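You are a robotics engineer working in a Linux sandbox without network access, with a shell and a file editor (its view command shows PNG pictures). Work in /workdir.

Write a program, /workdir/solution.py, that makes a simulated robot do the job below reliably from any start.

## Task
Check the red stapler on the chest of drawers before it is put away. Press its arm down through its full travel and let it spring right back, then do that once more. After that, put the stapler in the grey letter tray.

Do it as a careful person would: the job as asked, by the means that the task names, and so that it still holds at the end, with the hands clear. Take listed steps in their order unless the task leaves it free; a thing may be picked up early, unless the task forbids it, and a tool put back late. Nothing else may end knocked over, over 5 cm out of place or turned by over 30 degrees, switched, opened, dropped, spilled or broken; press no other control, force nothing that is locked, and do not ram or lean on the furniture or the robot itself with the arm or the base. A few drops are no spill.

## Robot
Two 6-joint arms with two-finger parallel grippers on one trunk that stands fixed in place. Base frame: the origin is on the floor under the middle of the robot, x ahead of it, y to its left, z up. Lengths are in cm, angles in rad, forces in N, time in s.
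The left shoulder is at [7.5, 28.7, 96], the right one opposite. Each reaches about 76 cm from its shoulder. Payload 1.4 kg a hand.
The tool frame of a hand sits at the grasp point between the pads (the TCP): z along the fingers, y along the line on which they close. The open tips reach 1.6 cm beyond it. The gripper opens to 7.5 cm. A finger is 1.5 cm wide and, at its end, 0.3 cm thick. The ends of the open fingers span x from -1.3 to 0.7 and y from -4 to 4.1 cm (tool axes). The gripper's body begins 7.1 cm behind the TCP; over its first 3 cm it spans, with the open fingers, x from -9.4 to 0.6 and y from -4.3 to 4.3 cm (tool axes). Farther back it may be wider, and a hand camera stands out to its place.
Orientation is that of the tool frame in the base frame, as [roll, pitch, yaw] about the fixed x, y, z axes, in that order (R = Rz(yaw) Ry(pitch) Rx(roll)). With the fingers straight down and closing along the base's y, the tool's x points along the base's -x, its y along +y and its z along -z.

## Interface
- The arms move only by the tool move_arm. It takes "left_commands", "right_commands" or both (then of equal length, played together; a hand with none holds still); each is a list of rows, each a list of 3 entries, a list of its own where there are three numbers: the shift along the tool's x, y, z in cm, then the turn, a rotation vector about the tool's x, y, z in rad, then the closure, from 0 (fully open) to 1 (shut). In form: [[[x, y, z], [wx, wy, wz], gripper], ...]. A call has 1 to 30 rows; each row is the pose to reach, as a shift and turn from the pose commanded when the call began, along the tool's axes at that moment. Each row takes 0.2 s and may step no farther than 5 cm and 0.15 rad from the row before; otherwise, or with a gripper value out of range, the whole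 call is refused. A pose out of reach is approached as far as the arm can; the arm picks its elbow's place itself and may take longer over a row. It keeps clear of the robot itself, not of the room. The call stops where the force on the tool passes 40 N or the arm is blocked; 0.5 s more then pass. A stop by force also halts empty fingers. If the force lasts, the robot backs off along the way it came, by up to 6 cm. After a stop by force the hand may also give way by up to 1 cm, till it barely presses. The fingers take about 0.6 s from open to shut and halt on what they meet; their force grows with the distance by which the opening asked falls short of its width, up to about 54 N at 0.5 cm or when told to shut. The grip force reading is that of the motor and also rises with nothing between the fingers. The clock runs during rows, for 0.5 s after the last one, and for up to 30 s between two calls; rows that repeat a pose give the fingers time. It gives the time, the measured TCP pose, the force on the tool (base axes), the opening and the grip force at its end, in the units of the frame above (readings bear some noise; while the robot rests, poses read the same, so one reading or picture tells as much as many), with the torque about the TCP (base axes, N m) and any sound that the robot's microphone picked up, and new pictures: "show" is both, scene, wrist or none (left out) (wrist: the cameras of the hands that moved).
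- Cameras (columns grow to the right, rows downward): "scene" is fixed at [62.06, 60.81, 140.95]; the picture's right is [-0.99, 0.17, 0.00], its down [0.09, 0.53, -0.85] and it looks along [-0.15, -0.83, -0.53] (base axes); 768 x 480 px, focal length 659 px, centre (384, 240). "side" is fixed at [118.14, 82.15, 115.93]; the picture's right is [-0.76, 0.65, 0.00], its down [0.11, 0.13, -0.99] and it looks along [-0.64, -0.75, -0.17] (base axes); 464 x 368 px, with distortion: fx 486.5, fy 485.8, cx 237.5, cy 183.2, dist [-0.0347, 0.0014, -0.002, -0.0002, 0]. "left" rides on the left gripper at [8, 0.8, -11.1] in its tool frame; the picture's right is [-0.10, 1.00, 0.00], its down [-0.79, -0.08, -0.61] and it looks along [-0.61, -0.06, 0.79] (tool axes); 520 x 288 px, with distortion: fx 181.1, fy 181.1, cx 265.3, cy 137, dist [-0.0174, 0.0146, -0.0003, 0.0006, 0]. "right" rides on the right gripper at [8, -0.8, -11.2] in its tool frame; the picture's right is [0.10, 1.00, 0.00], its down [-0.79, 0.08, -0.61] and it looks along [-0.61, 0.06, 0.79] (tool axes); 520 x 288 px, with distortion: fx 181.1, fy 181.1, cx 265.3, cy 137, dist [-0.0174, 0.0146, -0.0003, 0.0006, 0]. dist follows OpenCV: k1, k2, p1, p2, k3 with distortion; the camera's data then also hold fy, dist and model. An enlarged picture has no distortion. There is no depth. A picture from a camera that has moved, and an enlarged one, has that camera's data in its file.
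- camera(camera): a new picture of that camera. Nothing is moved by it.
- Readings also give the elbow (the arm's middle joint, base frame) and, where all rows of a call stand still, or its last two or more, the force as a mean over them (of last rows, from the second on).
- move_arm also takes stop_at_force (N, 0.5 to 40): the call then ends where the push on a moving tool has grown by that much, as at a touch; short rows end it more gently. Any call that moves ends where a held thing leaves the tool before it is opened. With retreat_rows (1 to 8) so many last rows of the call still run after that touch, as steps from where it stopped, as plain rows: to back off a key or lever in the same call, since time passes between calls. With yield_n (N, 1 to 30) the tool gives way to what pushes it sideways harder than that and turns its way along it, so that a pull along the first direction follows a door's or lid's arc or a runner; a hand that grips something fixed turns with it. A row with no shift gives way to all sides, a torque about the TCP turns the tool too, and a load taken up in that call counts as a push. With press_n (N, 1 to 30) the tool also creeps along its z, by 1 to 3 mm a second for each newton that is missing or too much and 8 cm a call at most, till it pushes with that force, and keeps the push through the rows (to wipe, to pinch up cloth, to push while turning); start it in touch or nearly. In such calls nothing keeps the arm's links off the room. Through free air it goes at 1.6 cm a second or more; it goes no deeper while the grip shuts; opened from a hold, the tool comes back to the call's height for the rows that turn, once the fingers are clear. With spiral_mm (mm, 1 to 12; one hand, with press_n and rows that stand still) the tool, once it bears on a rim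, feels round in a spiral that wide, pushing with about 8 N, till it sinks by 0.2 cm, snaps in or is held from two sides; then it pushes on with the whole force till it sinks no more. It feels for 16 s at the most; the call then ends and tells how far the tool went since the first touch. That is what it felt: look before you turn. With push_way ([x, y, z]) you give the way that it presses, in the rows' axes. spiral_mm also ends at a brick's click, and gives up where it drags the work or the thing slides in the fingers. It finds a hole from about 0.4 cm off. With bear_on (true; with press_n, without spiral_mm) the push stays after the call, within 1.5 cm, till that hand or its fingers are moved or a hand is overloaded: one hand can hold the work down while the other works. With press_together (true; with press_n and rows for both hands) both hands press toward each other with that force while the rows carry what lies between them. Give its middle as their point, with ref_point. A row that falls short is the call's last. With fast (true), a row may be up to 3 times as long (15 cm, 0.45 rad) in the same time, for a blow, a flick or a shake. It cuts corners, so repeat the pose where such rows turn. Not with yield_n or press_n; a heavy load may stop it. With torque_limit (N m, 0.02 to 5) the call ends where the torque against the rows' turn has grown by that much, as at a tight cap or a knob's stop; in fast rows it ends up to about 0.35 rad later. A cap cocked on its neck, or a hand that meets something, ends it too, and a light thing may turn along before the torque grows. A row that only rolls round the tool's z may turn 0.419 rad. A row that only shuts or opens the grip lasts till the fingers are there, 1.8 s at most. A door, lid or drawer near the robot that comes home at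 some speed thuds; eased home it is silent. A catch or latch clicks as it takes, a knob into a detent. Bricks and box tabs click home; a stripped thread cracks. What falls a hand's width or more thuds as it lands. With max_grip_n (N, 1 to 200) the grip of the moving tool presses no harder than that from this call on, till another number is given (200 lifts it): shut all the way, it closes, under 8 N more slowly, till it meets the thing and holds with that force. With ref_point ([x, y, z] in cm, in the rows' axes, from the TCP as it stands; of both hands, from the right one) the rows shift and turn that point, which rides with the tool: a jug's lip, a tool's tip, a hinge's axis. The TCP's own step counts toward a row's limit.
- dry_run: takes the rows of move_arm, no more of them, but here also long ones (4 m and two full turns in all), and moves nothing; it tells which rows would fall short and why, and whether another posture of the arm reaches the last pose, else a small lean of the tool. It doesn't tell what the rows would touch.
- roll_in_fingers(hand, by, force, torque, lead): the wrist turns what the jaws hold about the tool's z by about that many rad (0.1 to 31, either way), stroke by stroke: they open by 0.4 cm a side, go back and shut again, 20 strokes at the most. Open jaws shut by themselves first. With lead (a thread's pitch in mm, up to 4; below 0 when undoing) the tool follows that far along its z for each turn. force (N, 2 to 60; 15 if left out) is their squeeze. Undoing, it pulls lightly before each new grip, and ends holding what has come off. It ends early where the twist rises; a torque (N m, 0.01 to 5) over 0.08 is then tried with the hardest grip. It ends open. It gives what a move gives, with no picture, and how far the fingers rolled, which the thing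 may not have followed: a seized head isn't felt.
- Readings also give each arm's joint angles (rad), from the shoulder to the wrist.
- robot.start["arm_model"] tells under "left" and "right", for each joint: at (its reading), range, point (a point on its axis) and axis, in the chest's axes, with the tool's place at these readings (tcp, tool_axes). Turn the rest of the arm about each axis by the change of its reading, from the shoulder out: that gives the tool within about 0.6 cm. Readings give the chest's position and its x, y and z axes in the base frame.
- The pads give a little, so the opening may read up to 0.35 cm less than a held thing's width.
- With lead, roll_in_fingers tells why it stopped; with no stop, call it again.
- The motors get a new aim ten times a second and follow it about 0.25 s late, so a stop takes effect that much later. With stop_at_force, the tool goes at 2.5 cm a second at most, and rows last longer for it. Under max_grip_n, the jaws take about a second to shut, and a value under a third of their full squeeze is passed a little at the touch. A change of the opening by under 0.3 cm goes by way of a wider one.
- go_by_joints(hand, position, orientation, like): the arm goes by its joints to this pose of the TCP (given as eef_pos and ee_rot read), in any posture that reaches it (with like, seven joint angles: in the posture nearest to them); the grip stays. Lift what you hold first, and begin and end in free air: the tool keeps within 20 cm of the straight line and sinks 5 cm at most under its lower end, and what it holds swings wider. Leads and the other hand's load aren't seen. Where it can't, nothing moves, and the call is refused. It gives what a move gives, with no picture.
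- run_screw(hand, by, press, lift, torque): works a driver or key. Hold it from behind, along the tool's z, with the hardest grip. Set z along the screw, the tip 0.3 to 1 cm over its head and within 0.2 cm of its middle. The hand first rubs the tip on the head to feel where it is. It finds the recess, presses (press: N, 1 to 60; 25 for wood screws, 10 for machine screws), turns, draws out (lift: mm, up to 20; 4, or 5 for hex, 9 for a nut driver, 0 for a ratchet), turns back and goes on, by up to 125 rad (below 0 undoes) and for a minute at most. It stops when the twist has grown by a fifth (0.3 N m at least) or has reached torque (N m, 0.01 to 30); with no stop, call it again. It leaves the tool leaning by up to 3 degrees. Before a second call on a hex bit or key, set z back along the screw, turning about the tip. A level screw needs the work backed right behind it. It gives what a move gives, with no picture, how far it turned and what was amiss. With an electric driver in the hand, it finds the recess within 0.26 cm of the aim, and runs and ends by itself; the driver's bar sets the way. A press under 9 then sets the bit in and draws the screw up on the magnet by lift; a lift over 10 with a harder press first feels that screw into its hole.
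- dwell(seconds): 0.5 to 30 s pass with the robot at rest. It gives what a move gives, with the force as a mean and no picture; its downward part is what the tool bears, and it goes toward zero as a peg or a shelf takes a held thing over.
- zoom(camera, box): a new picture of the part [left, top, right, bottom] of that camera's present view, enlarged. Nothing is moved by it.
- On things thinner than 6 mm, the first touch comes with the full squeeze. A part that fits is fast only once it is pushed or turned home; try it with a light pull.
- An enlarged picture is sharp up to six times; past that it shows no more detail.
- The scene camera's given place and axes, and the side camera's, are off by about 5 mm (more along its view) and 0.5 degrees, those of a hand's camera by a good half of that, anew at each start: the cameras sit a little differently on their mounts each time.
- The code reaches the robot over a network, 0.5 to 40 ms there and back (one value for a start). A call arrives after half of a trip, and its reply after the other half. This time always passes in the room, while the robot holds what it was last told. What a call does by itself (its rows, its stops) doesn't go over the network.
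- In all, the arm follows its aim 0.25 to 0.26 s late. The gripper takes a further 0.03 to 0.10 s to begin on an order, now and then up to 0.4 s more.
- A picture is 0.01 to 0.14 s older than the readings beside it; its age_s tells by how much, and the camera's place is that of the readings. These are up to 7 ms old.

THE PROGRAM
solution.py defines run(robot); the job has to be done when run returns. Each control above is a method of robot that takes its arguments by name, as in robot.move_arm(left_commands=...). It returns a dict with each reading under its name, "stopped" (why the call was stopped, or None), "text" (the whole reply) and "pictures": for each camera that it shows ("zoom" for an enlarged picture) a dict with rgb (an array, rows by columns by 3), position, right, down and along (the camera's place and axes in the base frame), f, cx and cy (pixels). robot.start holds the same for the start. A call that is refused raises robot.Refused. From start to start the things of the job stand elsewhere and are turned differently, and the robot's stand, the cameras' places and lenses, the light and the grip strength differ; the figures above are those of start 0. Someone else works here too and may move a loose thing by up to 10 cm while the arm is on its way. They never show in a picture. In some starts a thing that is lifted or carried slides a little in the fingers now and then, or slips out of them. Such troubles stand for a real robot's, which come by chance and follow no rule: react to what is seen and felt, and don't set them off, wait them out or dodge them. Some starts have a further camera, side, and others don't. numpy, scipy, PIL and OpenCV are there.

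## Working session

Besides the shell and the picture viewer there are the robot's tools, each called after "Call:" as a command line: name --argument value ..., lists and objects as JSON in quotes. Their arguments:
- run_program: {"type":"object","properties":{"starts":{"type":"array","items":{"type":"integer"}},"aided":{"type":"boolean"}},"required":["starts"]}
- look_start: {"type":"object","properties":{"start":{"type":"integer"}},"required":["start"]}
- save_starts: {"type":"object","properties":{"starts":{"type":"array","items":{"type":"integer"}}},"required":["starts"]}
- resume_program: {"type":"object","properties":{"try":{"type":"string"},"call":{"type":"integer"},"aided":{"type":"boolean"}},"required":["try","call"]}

Start 0 reads:
time: 0.0
left_eef_pos: [25.52, 10.1, 101.82]
left_ee_rot: [3.138, 0.0, 3.14]
left_wrist_force: [-0.3, -0.9, 0.4]
left_wrist_torque: [-0.02, -0.04, -0.01]
left_grip_width: 7.5
left_gripper_force: 0.1
left_joint angles: [0.696, 0.161, 0.0, 1.499, 1.484, 1.574, 0.695]
left_elbow: [10.8, 25.99, 122.1]
right_eef_pos: [25.47, -10.03, 102.11]
right_ee_rot: [-3.141, 0.005, -3.138]
right_wrist_force: [-0.2, -0.5, -0.6]
right_wrist_torque: [0.0, 0.02, 0.03]
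right_grip_width: 7.5
right_gripper_force: 0.1
right_joint angles: [0.7, 0.159, 0.0, 1.489, 1.491, 1.574, 0.696]
right_elbow: [10.7, -26.01, 122.1]
chest position: [0.0, -0.01, 95.99]
chest axes: [[1.0, 0.0, 0.0], [0.0, 1.0, 0.0], [0.0, 0.0, 1.0]]
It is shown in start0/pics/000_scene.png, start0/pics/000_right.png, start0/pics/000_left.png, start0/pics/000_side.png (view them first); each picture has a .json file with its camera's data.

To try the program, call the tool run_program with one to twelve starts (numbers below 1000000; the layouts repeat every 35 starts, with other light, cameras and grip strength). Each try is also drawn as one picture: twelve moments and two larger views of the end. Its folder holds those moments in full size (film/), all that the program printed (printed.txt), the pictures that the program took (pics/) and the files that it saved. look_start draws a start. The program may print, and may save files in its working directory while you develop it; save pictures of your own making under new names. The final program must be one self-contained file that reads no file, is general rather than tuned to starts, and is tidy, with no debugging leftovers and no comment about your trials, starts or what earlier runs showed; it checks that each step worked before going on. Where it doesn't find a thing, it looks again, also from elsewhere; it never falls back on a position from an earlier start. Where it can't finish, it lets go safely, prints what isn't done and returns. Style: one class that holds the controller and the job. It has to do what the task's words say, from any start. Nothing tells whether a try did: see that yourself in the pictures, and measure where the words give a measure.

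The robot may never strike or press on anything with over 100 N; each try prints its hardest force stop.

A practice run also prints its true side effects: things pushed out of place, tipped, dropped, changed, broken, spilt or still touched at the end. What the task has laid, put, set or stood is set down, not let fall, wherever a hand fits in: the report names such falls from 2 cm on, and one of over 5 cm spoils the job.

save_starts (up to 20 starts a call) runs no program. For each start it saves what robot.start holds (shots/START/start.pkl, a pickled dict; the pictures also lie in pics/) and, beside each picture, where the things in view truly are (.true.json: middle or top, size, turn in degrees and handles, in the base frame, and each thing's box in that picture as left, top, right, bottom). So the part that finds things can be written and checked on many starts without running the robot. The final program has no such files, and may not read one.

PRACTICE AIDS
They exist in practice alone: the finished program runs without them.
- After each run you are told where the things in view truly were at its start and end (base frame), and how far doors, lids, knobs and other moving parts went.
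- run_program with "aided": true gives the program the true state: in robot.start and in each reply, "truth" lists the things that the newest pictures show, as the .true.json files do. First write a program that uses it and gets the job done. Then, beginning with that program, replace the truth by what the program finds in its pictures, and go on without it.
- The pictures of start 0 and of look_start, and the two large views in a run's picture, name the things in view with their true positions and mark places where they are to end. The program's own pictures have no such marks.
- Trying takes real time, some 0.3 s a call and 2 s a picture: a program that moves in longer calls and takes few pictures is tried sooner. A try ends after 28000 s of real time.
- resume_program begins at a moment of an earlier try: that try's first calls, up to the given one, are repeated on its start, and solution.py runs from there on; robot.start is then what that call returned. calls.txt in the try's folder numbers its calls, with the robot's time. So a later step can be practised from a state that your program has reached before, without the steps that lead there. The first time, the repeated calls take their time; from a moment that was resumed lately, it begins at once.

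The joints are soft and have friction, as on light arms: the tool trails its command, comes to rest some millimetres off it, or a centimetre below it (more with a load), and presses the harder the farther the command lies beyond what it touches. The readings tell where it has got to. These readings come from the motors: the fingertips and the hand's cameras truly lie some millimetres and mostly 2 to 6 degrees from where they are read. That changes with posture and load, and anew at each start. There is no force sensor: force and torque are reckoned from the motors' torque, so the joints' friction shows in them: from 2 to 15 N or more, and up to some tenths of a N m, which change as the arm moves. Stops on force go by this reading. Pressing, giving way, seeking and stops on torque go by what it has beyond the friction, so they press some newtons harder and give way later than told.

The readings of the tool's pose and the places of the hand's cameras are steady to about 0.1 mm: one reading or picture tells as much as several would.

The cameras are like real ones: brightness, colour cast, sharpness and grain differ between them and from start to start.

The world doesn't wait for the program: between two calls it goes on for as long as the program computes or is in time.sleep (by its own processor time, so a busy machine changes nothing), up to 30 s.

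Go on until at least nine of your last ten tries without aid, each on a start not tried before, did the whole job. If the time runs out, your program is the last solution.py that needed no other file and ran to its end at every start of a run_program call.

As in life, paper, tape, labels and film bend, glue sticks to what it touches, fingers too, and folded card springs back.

```bash
cd /workdir; ls -laR . | head -50; cat start0/pics/*.json; nproc; python3 -c "import sys,cv2,scipy,numpy;print(sys.version,cv2.__version__,scipy.__version__,numpy.__version__)"
```

```text
.:
total 16
drwxr-xr-x  4 agent agent 4096 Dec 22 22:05 .
drwxr-xr-x 22 root  root  4096 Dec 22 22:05 ..
drwxr-xr-x  2 agent agent 4096 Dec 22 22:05 pics
drwxr-xr-x  3 agent agent 4096 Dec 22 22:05 start0

./pics:
total 8
drwxr-xr-x 2 agent agent 4096 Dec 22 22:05 .
drwxr-xr-x 4 agent agent 4096 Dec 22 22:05 ..

./start0:
total 12
drwxr-xr-x 3 agent agent 4096 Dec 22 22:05 .
drwxr-xr-x 4 agent agent 4096 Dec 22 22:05 ..
drwxr-xr-x 2 agent agent 4096 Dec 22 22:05 pics

./start0/pics:
total 1064
drwxr-xr-x 2 agent agent   4096 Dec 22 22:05 .
drwxr-xr-x 3 agent agent   4096 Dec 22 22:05 ..
-rw-r--r-- 1 agent agent    275 Jan  1  1970 000_left.json
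-rw-r--r-- 1 agent agent 201246 Jan  1  1970 000_left.png
-rw-r--r-- 1 agent agent    276 Jan  1  1970 000_right.json
-rw-r--r-- 1 agent agent 168790 Jan  1  1970 000_right.png
-rw-r--r-- 1 agent agent    195 Jan  1  1970 000_scene.json
-rw-r--r-- 1 agent agent 502822 Jan  1  1970 000_scene.png
-rw-r--r-- 1 agent agent    276 Jan  1  1970 000_side.json
-rw-r--r-- 1 agent agent 183315 Jan  1  1970 000_side.png
{"position": [17.6, 10.91, 113.02], "right": [0.0996, 0.9951, 0.0032], "down": [0.7862, -0.0807, 0.6126], "along": [0.6098, -0.0585, -0.7903], "f": 181.1, "cx": 265.3, "cy": 137.0, "fy": 181.1, "dist": [-0.0174, 0.0146, -0.0003, 0.0006, 0], "model": "radial", "age_s": 0.031}{"position": [17.36, -10.78, 113.24], "right": [-0.1009, 0.9949, -0.002], "down": [0.7832, 0.0807, 0.6166], "along": [0.6136, 0.0606, -0.7873], "f": 181.1, "cx": 265.3, "cy": 137.0, "fy": 181.1, "dist": [-0.0174, 0.0146, -0.0003, 0.0006, 0], "model": "radial", "age_s": 0.016}{"position": [62.06, 60.81, 140.95], "right": [-0.9852, 0.1716, 0.0], "down": [0.0915, 0.5252, -0.8461], "along": [-0.1452, -0.8335, -0.5331], "f": 659.4, "cx": 384.0, "cy": 240.0, "age_s": 0.03}{"position": [118.14, 82.15, 115.93], "right": [-0.7615, 0.6482, 0.0], "down": [0.1095, 0.1286, -0.9856], "along": [-0.6389, -0.7505, -0.1689], "f": 486.5, "cx": 237.5, "cy": 183.2, "fy": 485.8, "dist": [-0.0347, 0.0014, -0.002, -0.0002, 0], "model": "radial", "age_s": 0.041}2
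3.13.15 (main, Aug  5 2026, 12:25:43) [GCC 15.3.0] 4.12.0 1.16.1 2.3.5
```

View /workdir/start0/pics/000_scene.png

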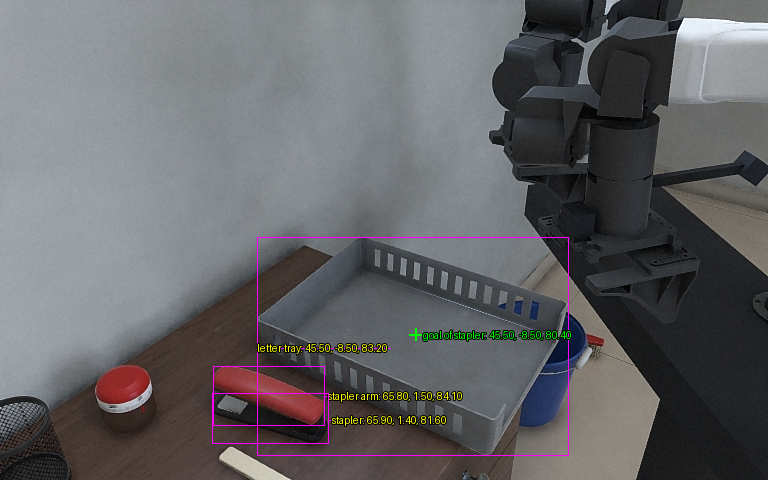

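View /workdir/start0/pics/000_right.png

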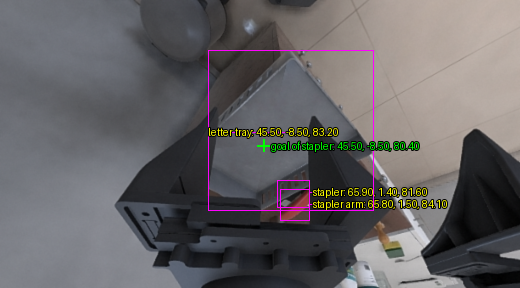

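View /workdir/start0/pics/000_left.png

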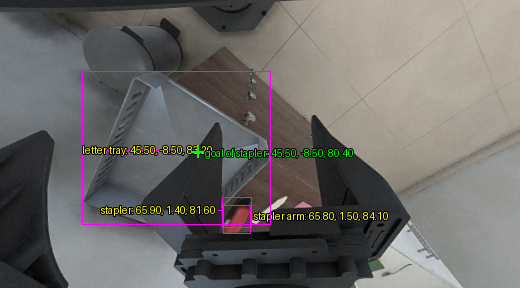

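View /workdir/start0/pics/000_side.png

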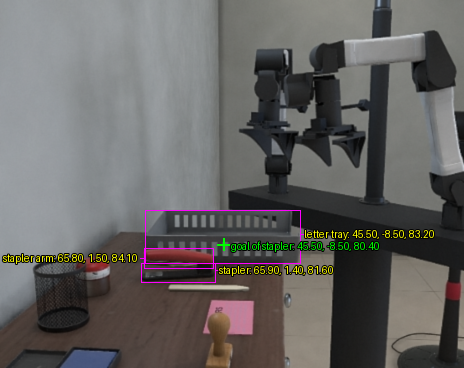

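Call:
save_starts --starts '[0,1,2,3,4,5,6,7,8,9,10,11,12,13,14,15,16,17,18,19]'

```text
shots/0: start.pkl, pics/000_scene.true.json, pics/000_right.true.json, pics/000_left.true.json, pics/000_side.true.json
shots/1: start.pkl, pics/000_scene.true.json, pics/000_right.true.json, pics/000_left.true.json, pics/000_side.true.json
shots/2: start.pkl, pics/000_scene.true.json, pics/000_right.true.json, pics/000_left.true.json, pics/000_side.true.json
shots/3: start.pkl, pics/000_scene.true.json, pics/000_right.true.json, pics/000_left.true.json, pics/000_side.true.json
shots/4: start.pkl, pics/000_scene.true.json, pics/000_right.true.json, pics/000_left.true.json, pics/000_side.true.json
shots/5: start.pkl, pics/000_scene.true.json, pics/000_right.true.json, pics/000_left.true.json, pics/000_side.true.json
shots/6: start.pkl, pics/000_scene.true.json, pics/000_right.true.json, pics/000_left.true.json, pics/000_side.true.json
shots/7: start.pkl, pics/000_scene.true.json, pics/000_right.true.json, pics/000_left.true.json, pics/000_side.true.json
shots/8: start.pkl, pics/000_scene.true.json, pics/000_right.true.json, pics/000_left.true.json, pics/000_side.true.json
shots/9: start.pkl, pics/000_scene.true.json, pics/000_right.true.json, pics/000_left.true.json, pics/000_side.true.json
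shots/10: start.pkl, pics/000_scene.true.json, pics/000_right.true.json, pics/000_left.true.json, pics/000_side.true.json
shots/11: start.pkl, pics/000_scene.true.json, pics/000_right.true.json, pics/000_left.true.json, pics/000_side.true.json
shots/12: start.pkl, pics/000_scene.true.json, pics/000_right.true.json, pics/000_left.true.json, pics/000_side.true.json
shots/13: start.pkl, pics/000_scene.true.json, pics/000_right.true.json, pics/000_left.true.json, pics/000_side.true.json
shots/14: start.pkl, pics/000_scene.true.json, pics/000_right.true.json, pics/000_left.true.json, pics/000_side.true.json
shots/15: start.pkl, pics/000_scene.true.json, pics/000_right.true.json, pics/000_left.true.json, pics/000_side.true.json
shots/16: start.pkl, pics/000_scene.true.json, pics/000_right.true.json, pics/000_left.true.json, pics/000_side.true.json
shots/17: start.pkl, pics/000_scene.true.json, pics/000_right.true.json, pics/000_left.true.json, pics/000_side.true.json
shots/18: start.pkl, pics/000_scene.true.json, pics/000_right.true.json, pics/000_left.true.json, pics/000_side.true.json
shots/19: start.pkl, pics/000_scene.true.json, pics/000_right.true.json, pics/000_left.true.json, pics/000_side.true.json
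```

Call:
save_starts --starts '[20,21,22,23,24,25,26,27,28,29,30,31,32,33,34]'

```text
shots/20: start.pkl, pics/000_scene.true.json, pics/000_right.true.json, pics/000_left.true.json, pics/000_side.true.json
shots/21: start.pkl, pics/000_scene.true.json, pics/000_right.true.json, pics/000_left.true.json, pics/000_side.true.json
shots/22: start.pkl, pics/000_scene.true.json, pics/000_right.true.json, pics/000_left.true.json, pics/000_side.true.json
shots/23: start.pkl, pics/000_scene.true.json, pics/000_right.true.json, pics/000_left.true.json, pics/000_side.true.json
shots/24: start.pkl, pics/000_scene.true.json, pics/000_right.true.json, pics/000_left.true.json, pics/000_side.true.json
shots/25: start.pkl, pics/000_scene.true.json, pics/000_right.true.json, pics/000_left.true.json, pics/000_side.true.json
shots/26: start.pkl, pics/000_scene.true.json, pics/000_right.true.json, pics/000_left.true.json, pics/000_side.true.json
shots/27: start.pkl, pics/000_scene.true.json, pics/000_right.true.json, pics/000_left.true.json, pics/000_side.true.json
shots/28: start.pkl, pics/000_scene.true.json, pics/000_right.true.json, pics/000_left.true.json, pics/000_side.true.json
shots/29: start.pkl, pics/000_scene.true.json, pics/000_right.true.json, pics/000_left.true.json, pics/000_side.true.json
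shots/30: start.pkl, pics/000_scene.true.json, pics/000_right.true.json, pics/000_left.true.json, pics/000_side.true.json
shots/31: start.pkl, pics/000_scene.true.json, pics/000_right.true.json, pics/000_left.true.json, pics/000_side.true.json
shots/32: start.pkl, pics/000_scene.true.json, pics/000_right.true.json, pics/000_left.true.json, pics/000_side.true.json
shots/33: start.pkl, pics/000_scene.true.json, pics/000_right.true.json, pics/000_left.true.json, pics/000_side.true.json
shots/34: start.pkl, pics/000_scene.true.json, pics/000_right.true.json, pics/000_left.true.json, pics/000_side.true.json
```

```bash
cd /workdir; ls shots/0 shots/0/pics; cat shots/0/pics/000_scene.true.json; echo; python3 -c "
import pickle
d=pickle.load(open('shots/0/start.pkl','rb'))
for k,v in d.items():
    if k=='pictures':
        for c,p in v.items(): print(c,{a:(b if a!='rgb' else b.shape) for a,b in p.items()})
    else: print(k,':',v)
"
```

```text
shots/0:
pics
start.pkl

shots/0/pics:
000_left.json
000_left.png
000_left.true.json
000_right.json
000_right.png
000_right.true.json
000_scene.json
000_scene.png
000_scene.true.json
000_side.json
000_side.png
000_side.true.json
{"time_s": 0.0, "things": [{"name": "stapler arm", "centre": [65.8, 1.5, 84.1], "handles": [[69.4, -0.6, 85.6]], "moves": "turns", "axis": [0.5, 0.86, 0.0], "pivot": [60.8, 4.4, 82.4], "now": -0.0, "shut_open": [0.0, 9.0], "box": [213, 366, 324, 425]}, {"name": "stapler", "centre": [65.9, 1.4, 81.6], "size": [15.0, 3.8, 3.2], "yaw": 150.0, "tilt": 0, "foot_top_z": [80.0, 83.2], "box": [212, 393, 328, 443]}, {"name": "tray", "top": [45.5, -8.5, 80.4], "size": [24.0, 33.0], "yaw": -132.0}, {"name": "letter tray", "centre": [45.5, -8.5, 83.2], "size": [25.5, 34.5, 6.5], "yaw": -132.0, "tilt": 0, "foot_top_z": [80.0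, 86.5], "box": [257, 237, 568, 455]}]}
stopped : None
text : time: 0.0
left_eef_pos: [25.52, 10.1, 101.82]
left_ee_rot: [3.138, 0.0, 3.14]
left_wrist_force: [-0.3, -0.9, 0.4]
left_wrist_torque: [-0.02, -0.04, -0.01]
left_grip_width: 7.5
left_gripper_force: 0.1
left_joint angles: [0.696, 0.161, 0.0, 1.499, 1.484, 1.574, 0.695]
left_elbow: [10.8, 25.99, 122.1]
right_eef_pos: [25.47, -10.03, 102.11]
right_ee_rot: [-3.141, 0.005, -3.138]
right_wrist_force: [-0.2, -0.5, -0.6]
right_wrist_torque: [0.0, 0.02, 0.03]
right_grip_width: 7.5
right_gripper_force: 0.1
right_joint angles: [0.7, 0.159, 0.0, 1.489, 1.491, 1.574, 0.696]
right_elbow: [10.7, -26.01, 122.1]
chest position: [0.0, -0.01, 95.99]
chest axes: [[1.0, 0.0, 0.0], [0.0, 1.0, 0.0], [0.0, 0.0, 1.0]]
time : 0.0
left_eef_pos : [25.52, 10.1, 101.82]
left_ee_rot : [3.138, 0.0, 3.14]
left_wrist_force : [-0.3, -0.9, 0.4]
left_wrist_torque : [-0.02, -0.04, -0.01]
left_grip_width : 7.5
left_gripper_force : 0.1
left_joint angles : [0.696, 0.161, 0.0, 1.499, 1.484, 1.574, 0.695]
left_elbow : [10.8, 25.99, 122.1]
right_eef_pos : [25.47, -10.03, 102.11]
right_ee_rot : [-3.141, 0.005, -3.138]
right_wrist_force : [-0.2, -0.5, -0.6]
right_wrist_torque : [0.0, 0.02, 0.03]
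right_grip_width : 7.5
right_gripper_force : 0.1
right_joint angles : [0.7, 0.159, 0.0, 1.489, 1.491, 1.574, 0.696]
right_elbow : [10.7, -26.01, 122.1]
chest position : [0.0, -0.01, 95.99]
chest axes : [[1.0, 0.0, 0.0], [0.0, 1.0, 0.0], [0.0, 0.0, 1.0]]
scene {'position': array([ 62.06,  60.81, 140.95]), 'right': array([-0.9852,  0.1716,  0.    ]), 'down': array([ 0.0915,  0.5252, -0.8461]), 'along': array([-0.1452, -0.8335, -0.5331]), 'f': 659.4, 'cx': 384.0, 'cy': 240.0, 'age_s': 0.03, 'rgb': (480, 768, 3)}
right {'position': array([ 17.36, -10.78, 113.24]), 'right': array([-0.1009,  0.9949, -0.002 ]), 'down': array([0.7832, 0.0807, 0.6166]), 'along': array([ 0.6136,  0.0606, -0.7873]), 'f': 181.1, 'cx': 265.3, 'cy': 137.0, 'fy': 181.1, 'dist': array([-0.0174,  0.0146, -0.0003,  0.0006,  0.    ]), 'model': 'radial', 'age_s': 0.016, 'rgb': (288, 520, 3)}
left {'position': array([ 17.6 ,  10.91, 113.02]), 'right': array([0.0996, 0.9951, 0.0032]), 'down': array([ 0.7862, -0.0807,  0.6126]), 'along': array([ 0.6098, -0.0585, -0.7903]), 'f': 181.1, 'cx': 265.3, 'cy': 137.0, 'fy': 181.1, 'dist': array([-0.0174,  0.0146, -0.0003,  0.0006,  0.    ]), 'model': 'radial', 'age_s': 0.031, 'rgb': (288, 520, 3)}
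side {'position': array([118.14,  82.15, 115.93]), 'right': array([-0.7615,  0.6482,  0.    ]), 'down': array([ 0.1095,  0.1286, -0.9856]), 'along': array([-0.6389, -0.7505, -0.1689]), 'f': 486.5, 'cx': 237.5, 'cy': 183.2, 'fy': 485.8, 'dist': array([-0.0347,  0.0014, -0.002 , -0.0002,  0.    ]), 'model': 'radial', 'age_s': 0.041, 'rgb': (368, 464, 3)}
arm_model : {'left': {'at': [0.69621, 0.16144, 0.0, 1.49871, 1.4837, 1.57411, 0.69429], 'range': [[-2.58309, 3.01942], [-1.53589, 2.05949], [0.0, 0.0], [0.03491, 3.05433], [-1.53589, 1.53589], [0.03491, 3.10669], [-2.05949, 2.05949]], 'point': [[6.0, 30.0, -4.09], [7.53, 28.72, 0.0], [7.53, 28.72, 0.0], [10.79, 26.0, 26.06], [29.92, 10.0, 29.85], [32.94, 7.48, 22.44], [29.91, 10.03, 18.92]], 'axis': [[0.0, 0.0, -1.0], [0.6413, 0.7673, 0.0], [0.0, 0.0, 0.0], [0.6413, 0.7673, 0.0], [0.6413, 0.7673, 0.0], [0.7673, -0.6413, -0.0022], [-0.0004, -0.004, 1.0]], 'slides': [False, False, False, False, False, False, False], 'tcp': [25.52, 10.09, 5.82], 'tool_axes': [[-1.0, 0.0018, -0.0004], [0.0018, 1.0, 0.004], [0.0004, 0.004, -1.0]]}, 'right': {'at': [0.6997, 0.15882, 0.0, 1.48894, 1.49034, 1.57446, 0.69586], 'range': [[-2.58309, 3.01942], [-1.53589, 2.05949], [0.0, 0.0], [0.03491, 3.05433], [-1.53589, 1.53589], [0.03491, 3.10669], [-2.05949, 2.05949]], 'point': [[6.0, -30.0, -4.09], [7.53, -28.71, 0.0], [7.53, -28.71, 0.0], [10.72, -26.02, 26.07], [29.76, -10.0, 30.17], [32.81, -7.44, 22.78], [29.8, -9.98, 19.24]], 'axis': [[0.0, 0.0, 1.0], [-0.644, 0.765, 0.0], [0.0, 0.0, 0.0], [-0.644, 0.765, 0.0], [-0.644, 0.765, 0.0], [-0.765, -0.644, -0.0035], [0.0051, -0.0006, -1.0]], 'slides': [False, False, False, False, False, False, False], 'tcp': [25.47, -10.01, 6.11], 'tool_axes': [[-1.0, -0.0038, -0.0051], [-0.0038, 1.0, -0.0006], [0.0051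, -0.0006, -1.0]]}}
```

```bash
cd /workdir; cat > ov.py <<'E'
import pickle,json,numpy as np,cv2
ims=[]
for s in range(35):
    d=pickle.load(open(f'shots/{s}/start.pkl','rb'))
    th={}
    for c in ['scene','left','right','side']:
        try:
            for t in json.load(open(f'shots/{s}/pics/000_{c}.true.json'))['things']: th.setdefault(t['name'],t)
        except Exception as e: pass
    st=th.get('stapler');a=th.get('stapler arm');tr=th.get('letter tray')
    print(s,list(d['pictures']), d['pictures']['scene']['position'],d['pictures']['scene']['f'], 'chest',d['chest position'],d['left_eef_pos'])
    print('   st',st['centre'],st['size'],st['yaw'],st['foot_top_z'],'arm',a['centre'],a['handles'],a['pivot'],a['shut_open'],'| tray',tr['centre'],tr['size'],tr['yaw'],[k for k in th if k not in('stapler','stapler arm','tray','letter tray')])
    im=d['pictures']['scene']['rgb'].copy()
    cv2.putText(im,str(s),(10,30),0,1,(255,255,0),2)
    ims.append(cv2.resize(im,(640,400),interpolation=cv2.INTER_AREA))
ims.append(ims[0]*0)
for k in range(4):
    g=np.vstack([np.hstack(ims[k*9+r*3:k*9+r*3+3]) for r in range(3)])
    cv2.imwrite(f'pics/ov{k}.png',g[...,::-1])
E
python3 ov.py
```

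```text
0 ['scene', 'right', 'left', 'side'] [ 62.06  60.81 140.95] 659.4 chest [0.0, -0.01, 95.99] [25.52, 10.1, 101.82]
   st [65.9, 1.4, 81.6] [15.0, 3.8, 3.2] 150.0 [80.0, 83.2] arm [65.8, 1.5, 84.1] [[69.4, -0.6, 85.6]] [60.8, 4.4, 82.4] [0.0, 9.0] | tray [45.5, -8.5, 83.2] [25.5, 34.5, 6.5] -132.0 []
1 ['scene', 'right', 'left', 'side'] [ 88.21  44.59 145.89] 659.4 chest [-0.0, 0.0, 96.01] [28.62, 17.02, 102.18]
   st [62.9, 10.6, 81.6] [15.0, 3.8, 3.2] -47.0 [80.0, 83.2] arm [63.0, 10.5, 84.1] [[60.2, 13.5, 85.6]] [67.0, 6.3, 82.4] [0.0, 9.0] | tray [46.4, -4.1, 83.2] [25.5, 34.5, 6.5] 69.0 []
2 ['scene', 'right', 'left', 'side'] [ 78.81  32.7  152.27] 659.4 chest [0.0, -0.01, 96.0] [25.7, 9.11, 102.07]
   st [55.7, 3.5, 81.6] [15.0, 3.8, 3.2] -41.0 [80.0, 83.2] arm [55.8, 3.4, 84.1] [[52.7, 6.2, 85.6]] [60.2, -0.3, 82.4] [0.0, 9.0] | tray [46.7, -12.7, 83.2] [25.5, 34.5, 6.5] -135.0 ['cream paper creaser']
3 ['scene', 'right', 'left', 'side'] [ 85.52  60.83 149.76] 659.4 chest [0.0, -0.01, 96.01] [25.01, 47.38, 101.81]
   st [67.9, 9.3, 81.6] [15.0, 3.8, 3.2] 133.0 [80.0, 83.2] arm [67.8, 9.4, 84.1] [[70.6, 6.4, 85.6]] [63.9, 13.6, 82.4] [0.0, 9.0] | tray [50.3, -8.2, 83.2] [25.5, 34.5, 6.5] -39.0 []
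4 ['scene', 'right', 'left', 'side'] [109.96  65.02 155.25] 659.4 chest [-0.0, 0.0, 95.99] [25.16, 10.44, 102.24]
   st [64.5, -0.1, 81.6] [15.0, 3.8, 3.2] 135.0 [80.0, 83.2] arm [64.4, 0.0, 84.1] [[67.3, -3.0, 85.6]] [60.3, 4.0, 82.4] [0.0, 9.0] | tray [48.0, -9.1, 83.2] [25.5, 34.5, 6.5] -138.0 ['cream paper creaser']
5 ['scene', 'right', 'left', 'side'] [ 94.52  54.67 144.95] 635.7 chest [0.0, 0.0, 95.99] [26.15, 46.16, 101.94]
   st [62.8, 5.1, 81.6] [15.0, 3.8, 3.2] 140.0 [80.0, 83.2] arm [62.7, 5.2, 84.1] [[65.8, 2.5, 85.6]] [58.3, 8.9, 82.4] [0.0, 9.0] | tray [51.7, -12.1, 83.2] [25.5, 34.5, 6.5] -130.0 []
6 ['scene', 'right', 'left', 'side'] [ 68.32  46.22 157.44] 659.4 chest [-0.0, 0.01, 96.0] [29.38, 16.17, 102.13]
   st [64.8, 4.7, 81.6] [15.0, 3.8, 3.2] -28.0 [80.0, 83.2] arm [65.0, 4.7, 84.1] [[61.3, 6.6, 85.6]] [70.0, 2.0, 82.4] [0.0, 9.0] | tray [54.6, -13.2, 83.2] [25.5, 34.5, 6.5] -141.0 []
7 ['scene', 'right', 'left', 'side'] [101.94  42.56 192.7 ] 659.4 chest [0.01, 0.0, 95.99] [27.75, 18.69, 102.09]
   st [63.4, 14.0, 81.6] [15.0, 3.8, 3.2] 135.0 [80.0, 83.2] arm [63.3, 14.1, 84.1] [[66.2, 11.2, 85.6]] [59.2, 18.2, 82.4] [0.0, 9.0] | tray [51.9, -8.3, 83.2] [25.5, 34.5, 6.5] -97.0 []
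8 ['scene', 'right', 'left', 'side'] [ 83.21  43.3  153.64] 659.4 chest [0.01, 0.0, 96.01] [29.61, 15.04, 102.18]
   st [66.3, 8.0, 81.6] [15.0, 3.8, 3.2] -69.0 [80.0, 83.2] arm [66.3, 7.9, 84.1] [[64.8, 11.7, 85.6]] [68.4, 2.5, 82.4] [0.0, 9.0] | tray [56.9, -14.5, 83.2] [25.5, 34.5, 6.5] -135.0 []
9 ['scene', 'right', 'left', 'side'] [ 85.43  42.37 156.7 ] 589.0 chest [0.0, 0.0, 96.0] [31.2, 24.09, 102.12]
   st [61.6, 16.8, 81.6] [15.0, 3.8, 3.2] -179.0 [80.0, 83.2] arm [61.4, 16.8, 84.1] [[65.6, 16.8, 85.6]] [55.7, 16.7, 82.4] [0.0, 9.0] | tray [57.6, -8.8, 83.2] [25.5, 34.5, 6.5] -135.0 []
10 ['scene', 'right', 'left', 'side'] [ 52.21  69.69 140.82] 659.4 chest [0.02, -0.02, 96.0] [28.05, 17.87, 102.12]
   st [72.6, 12.5, 81.6] [15.0, 3.8, 3.2] -25.0 [80.0, 83.2] arm [72.7, 12.5, 84.1] [[69.0, 14.2, 85.6]] [78.0, 10.0, 82.4] [0.0, 9.0] | tray [57.3, -4.8, 83.2] [25.5, 34.5, 6.5] 50.0 []
11 ['scene', 'right', 'left', 'side'] [ 19.47  57.17 164.86] 468.3 chest [0.01, -0.02, 96.01] [27.21, 44.84, 101.99]
   st [66.4, 0.2, 81.6] [15.0, 3.8, 3.2] 174.0 [80.0, 83.2] arm [66.3, 0.2, 84.1] [[70.4, -0.2, 85.6]] [60.5, 0.8, 82.4] [0.0, 9.0] | tray [51.8, -14.6, 83.2] [25.5, 34.5, 6.5] -135.0 []
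12 ['scene', 'right', 'left', 'side'] [ 77.89  49.98 156.81] 659.4 chest [-0.02, 0.0, 96.02] [28.33, 17.97, 102.12]
   st [66.5, 16.2, 81.6] [15.0, 3.8, 3.2] -47.0 [80.0, 83.2] arm [66.6, 16.1, 84.1] [[63.8, 19.1, 85.6]] [70.5, 11.9, 82.4] [0.0, 9.0] | tray [56.8, -9.4, 83.2] [25.5, 34.5, 6.5] 126.0 []
13 ['scene', 'right', 'left', 'side'] [101.07  19.39 157.15] 583.9 chest [-0.0, 0.02, 96.01] [29.12, 16.21, 102.1]
   st [59.3, 15.2, 81.6] [15.0, 3.8, 3.2] -46.0 [80.0, 83.2] arm [59.4, 15.1, 84.1] [[56.5, 18.1, 85.6]] [63.5, 11.0, 82.4] [0.0, 9.0] | tray [56.7, -12.0, 83.2] [25.5, 34.5, 6.5] -149.0 ['cream paper creaser']
14 ['scene', 'right', 'left', 'side'] [108.47  32.29 188.47] 659.4 chest [0.01, -0.01, 96.01] [29.03, 16.29, 102.05]
   st [58.8, 7.6, 81.6] [15.0, 3.8, 3.2] 127.0 [80.0, 83.2] arm [58.7, 7.7, 84.1] [[61.2, 4.4, 85.6]] [55.3, 12.3, 82.4] [0.0, 9.0] | tray [55.5, -13.2, 83.2] [25.5, 34.5, 6.5] 44.0 ['cream paper creaser']
15 ['scene', 'right', 'left', 'side'] [ 79.59  27.03 160.14] 659.4 chest [0.0, 0.0, 96.02] [25.86, 9.09, 102.18]
   st [57.9, 4.6, 81.6] [15.0, 3.8, 3.2] -15.0 [80.0, 83.2] arm [58.0, 4.6, 84.1] [[54.1, 5.6, 85.6]] [63.6, 3.1, 82.4] [0.0, 9.0] | tray [50.8, -15.7, 83.2] [25.5, 34.5, 6.5] -135.0 []
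16 ['scene', 'right', 'left', 'side'] [  8.48 -41.5  159.41] 659.4 chest [0.01, -0.02, 95.99] [25.9, 8.96, 102.18]
   st [58.3, 2.8, 81.6] [15.0, 3.8, 3.2] 130.0 [80.0, 83.2] arm [58.2, 2.9, 84.1] [[60.8, -0.2, 85.6]] [54.5, 7.4, 82.4] [0.0, 9.0] | tray [55.4, -18.2, 83.2] [25.5, 34.5, 6.5] -135.0 []
17 ['scene', 'right', 'left', 'side'] [ 73.35  42.63 154.38] 659.4 chest [-0.01, 0.0, 95.99] [30.15, 14.4, 102.16]
   st [63.5, 8.8, 81.6] [15.0, 3.8, 3.2] -50.0 [80.0, 83.2] arm [63.6, 8.7, 84.1] [[60.9, 11.8, 85.6]] [67.3, 4.3, 82.4] [0.0, 9.0] | tray [50.7, -6.6, 83.2] [25.5, 34.5, 6.5] -136.0 []
18 ['scene', 'right', 'left', 'side'] [ 86.62  88.96 177.81] 659.4 chest [0.0, -0.0, 95.99] [25.58, 46.84, 102.02]
   st [63.6, 7.8, 81.6] [15.0, 3.8, 3.2] -42.0 [80.0, 83.2] arm [63.7, 7.8, 84.1] [[60.6, 10.5, 85.6]] [68.0, 3.9, 82.4] [0.0, 9.0] | tray [55.6, -15.5, 83.2] [25.5, 34.5, 6.5] 46.0 []
19 ['scene', 'right', 'left', 'side'] [ 94.2   53.61 181.06] 659.4 chest [-0.0, -0.01, 96.01] [24.71, 11.3, 102.08]
   st [61.5, 4.8, 81.6] [15.0, 3.8, 3.2] -37.0 [80.0, 83.2] arm [61.6, 4.7, 84.1] [[58.3, 7.2, 85.6]] [66.3, 1.3, 82.4] [0.0, 9.0] | tray [49.2, -12.3, 83.2] [25.5, 34.5, 6.5] 43.0 ['cream paper creaser']
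20 ['scene', 'right', 'left', 'side'] [ 51.48  50.71 159.36] 659.4 chest [-0.0, -0.01, 95.99] [29.44, 15.96, 102.1]
   st [65.0, 16.8, 81.6] [15.0, 3.8, 3.2] -31.0 [80.0, 83.2] arm [65.1, 16.7, 84.1] [[61.6, 18.8, 85.6]] [70.0, 13.7, 82.4] [0.0, 9.0] | tray [55.7, -7.5, 83.2] [25.5, 34.5, 6.5] 132.0 []
21 ['scene', 'right', 'left', 'side'] [ 75.41  51.25 148.32] 659.4 chest [-0.0, 0.0, 95.99] [27.9, 18.15, 102.12]
   st [62.2, 10.3, 81.6] [15.0, 3.8, 3.2] 119.0 [80.0, 83.2] arm [62.1, 10.4, 84.1] [[64.1, 6.7, 85.6]] [59.3, 15.4, 82.4] [0.0, 9.0] | tray [50.0, -9.4, 83.2] [25.5, 34.5, 6.5] -135.0 ['cream paper creaser']
22 ['scene', 'right', 'left', 'side'] [ 89.52  49.52 141.46] 659.4 chest [0.01, 0.0, 95.99] [30.16, 14.24, 102.15]
   st [69.2, 1.8, 81.6] [15.0, 3.8, 3.2] 158.0 [80.0, 83.2] arm [69.1, 1.8, 84.1] [[72.9, 0.2, 85.6]] [63.8, 4.0, 82.4] [0.0, 9.0] | tray [57.8, -15.4, 83.2] [25.5, 34.5, 6.5] -135.0 []
23 ['scene', 'right', 'left', 'side'] [ 82.91  52.19 158.68] 659.4 chest [-0.0, -0.0, 96.01] [26.44, 45.77, 101.95]
   st [62.2, 5.2, 81.6] [15.0, 3.8, 3.2] 116.0 [80.0, 83.2] arm [62.2, 5.4, 84.1] [[64.0, 1.6, 85.6]] [59.6, 10.5, 82.4] [0.0, 9.0] | tray [50.8, -15.2, 83.2] [25.5, 34.5, 6.5] 55.0 []
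24 ['scene', 'right', 'left', 'side'] [ 61.23  55.66 150.85] 659.4 chest [0.0, 0.0, 96.0] [29.39, 15.98, 102.13]
   st [65.1, 7.1, 81.6] [15.0, 3.8, 3.2] 142.0 [80.0, 83.2] arm [65.0, 7.2, 84.1] [[68.3, 4.7, 85.6]] [60.5, 10.8, 82.4] [0.0, 9.0] | tray [55.6, -14.8, 83.2] [25.5, 34.5, 6.5] -126.0 []
25 ['scene', 'right', 'left', 'side'] [ 14.14  63.89 164.02] 492.9 chest [0.0, -0.0, 96.01] [23.62, 49.05, 101.99]
   st [57.6, 13.9, 81.6] [15.0, 3.8, 3.2] -62.0 [80.0, 83.2] arm [57.6, 13.7, 84.1] [[55.7, 17.4, 85.6]] [60.3, 8.6, 82.4] [0.0, 9.0] | tray [49.6, -11.3, 83.2] [25.5, 34.5, 6.5] -154.0 []
26 ['scene', 'right', 'left', 'side'] [ 75.02  72.71 150.47] 638.6 chest [-0.01, 0.0, 96.01] [25.8, 46.54, 101.84]
   st [62.1, 8.3, 81.6] [15.0, 3.8, 3.2] -62.0 [80.0, 83.2] arm [62.2, 8.2, 84.1] [[60.2, 11.9, 85.6]] [64.9, 3.1, 82.4] [0.0, 9.0] | tray [58.0, -20.2, 83.2] [25.5, 34.5, 6.5] 31.0 []
27 ['scene', 'right', 'left', 'side'] [ 67.16  52.67 151.58] 659.4 chest [0.0, 0.01, 96.01] [28.84, 16.72, 102.18]
   st [59.2, 12.5, 81.6] [15.0, 3.8, 3.2] -48.0 [80.0, 83.2] arm [59.3, 12.4, 84.1] [[56.5, 15.5, 85.6]] [63.1, 8.1, 82.4] [0.0, 9.0] | tray [54.4, -12.0, 83.2] [25.5, 34.5, 6.5] -135.0 []
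28 ['scene', 'right', 'left', 'side'] [ 16.05  64.42 162.  ] 471.0 chest [-0.01, -0.01, 96.0] [25.23, 47.14, 101.97]
   st [55.1, 10.7, 81.6] [15.0, 3.8, 3.2] 37.0 [80.0, 83.2] arm [55.2, 10.8, 84.1] [[51.9, 8.3, 85.6]] [59.8, 14.3, 82.4] [0.0, 9.0] | tray [54.9, -16.4, 83.2] [25.5, 34.5, 6.5] -46.0 []
29 ['scene', 'right', 'left', 'side'] [-12.73  72.35 190.36] 659.4 chest [0.01, -0.0, 96.01] [25.12, 47.23, 101.92]
   st [59.0, 10.4, 81.6] [15.0, 3.8, 3.2] -32.0 [80.0, 83.2] arm [59.2, 10.3, 84.1] [[55.6, 12.5, 85.6]] [64.1, 7.3, 82.4] [0.0, 9.0] | tray [55.3, -17.1, 83.2] [25.5, 34.5, 6.5] 45.0 []
30 ['scene', 'right', 'left', 'side'] [  6.86 -67.88 183.75] 659.4 chest [-0.0, 0.0, 95.99] [29.2, 16.49, 102.13]
   st [70.3, 8.1, 81.6] [15.0, 3.8, 3.2] -2.0 [80.0, 83.2] arm [70.4, 8.1, 84.1] [[66.3, 8.2, 85.6]] [76.2, 7.8, 82.4] [0.0, 9.0] | tray [65.0, -13.0, 83.2] [25.5, 34.5, 6.5] 108.0 ['index card']
31 ['scene', 'right', 'left', 'side'] [ 79.77  54.67 139.97] 659.4 chest [0.01, 0.02, 96.0] [29.51, 15.45, 102.18]
   st [59.5, 4.7, 81.6] [15.0, 3.8, 3.2] -56.0 [80.0, 83.2] arm [59.5, 4.6, 84.1] [[57.2, 8.0, 85.6]] [62.8, -0.1, 82.4] [0.0, 9.0] | tray [56.0, -17.5, 83.2] [25.5, 34.5, 6.5] -135.0 []
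32 ['scene', 'right', 'left', 'side'] [ 92.87  24.19 163.52] 595.9 chest [0.01, 0.01, 96.0] [29.05, 16.53, 102.12]
   st [63.9, 13.6, 81.6] [15.0, 3.8, 3.2] -67.0 [80.0, 83.2] arm [63.9, 13.5, 84.1] [[62.3, 17.3, 85.6]] [66.1, 8.2, 82.4] [0.0, 9.0] | tray [61.2, -11.7, 83.2] [25.5, 34.5, 6.5] -135.0 []
33 ['scene', 'right', 'left', 'side'] [ 96.68  89.62 173.15] 659.4 chest [-0.01, 0.01, 96.01] [25.42, 46.92, 101.75]
   st [67.7, 7.8, 81.6] [15.0, 3.8, 3.2] -52.0 [80.0, 83.2] arm [67.8, 7.7, 84.1] [[65.2, 11.0, 85.6]] [71.3, 3.2, 82.4] [0.0, 9.0] | tray [54.0, -8.1, 83.2] [25.5, 34.5, 6.5] -123.0 []
34 ['scene', 'right', 'left', 'side'] [ 86.37  30.38 156.8 ] 597.7 chest [0.0, 0.01, 96.0] [28.1, 17.8, 102.14]
   st [57.3, 12.2, 81.6] [15.0, 3.8, 3.2] 117.0 [80.0, 83.2] arm [57.3, 12.4, 84.1] [[59.1, 8.7, 85.6]] [54.7, 17.5, 82.4] [0.0, 9.0] | tray [51.0, -8.6, 83.2] [25.5, 34.5, 6.5] -135.0 ['cream paper creaser']
```

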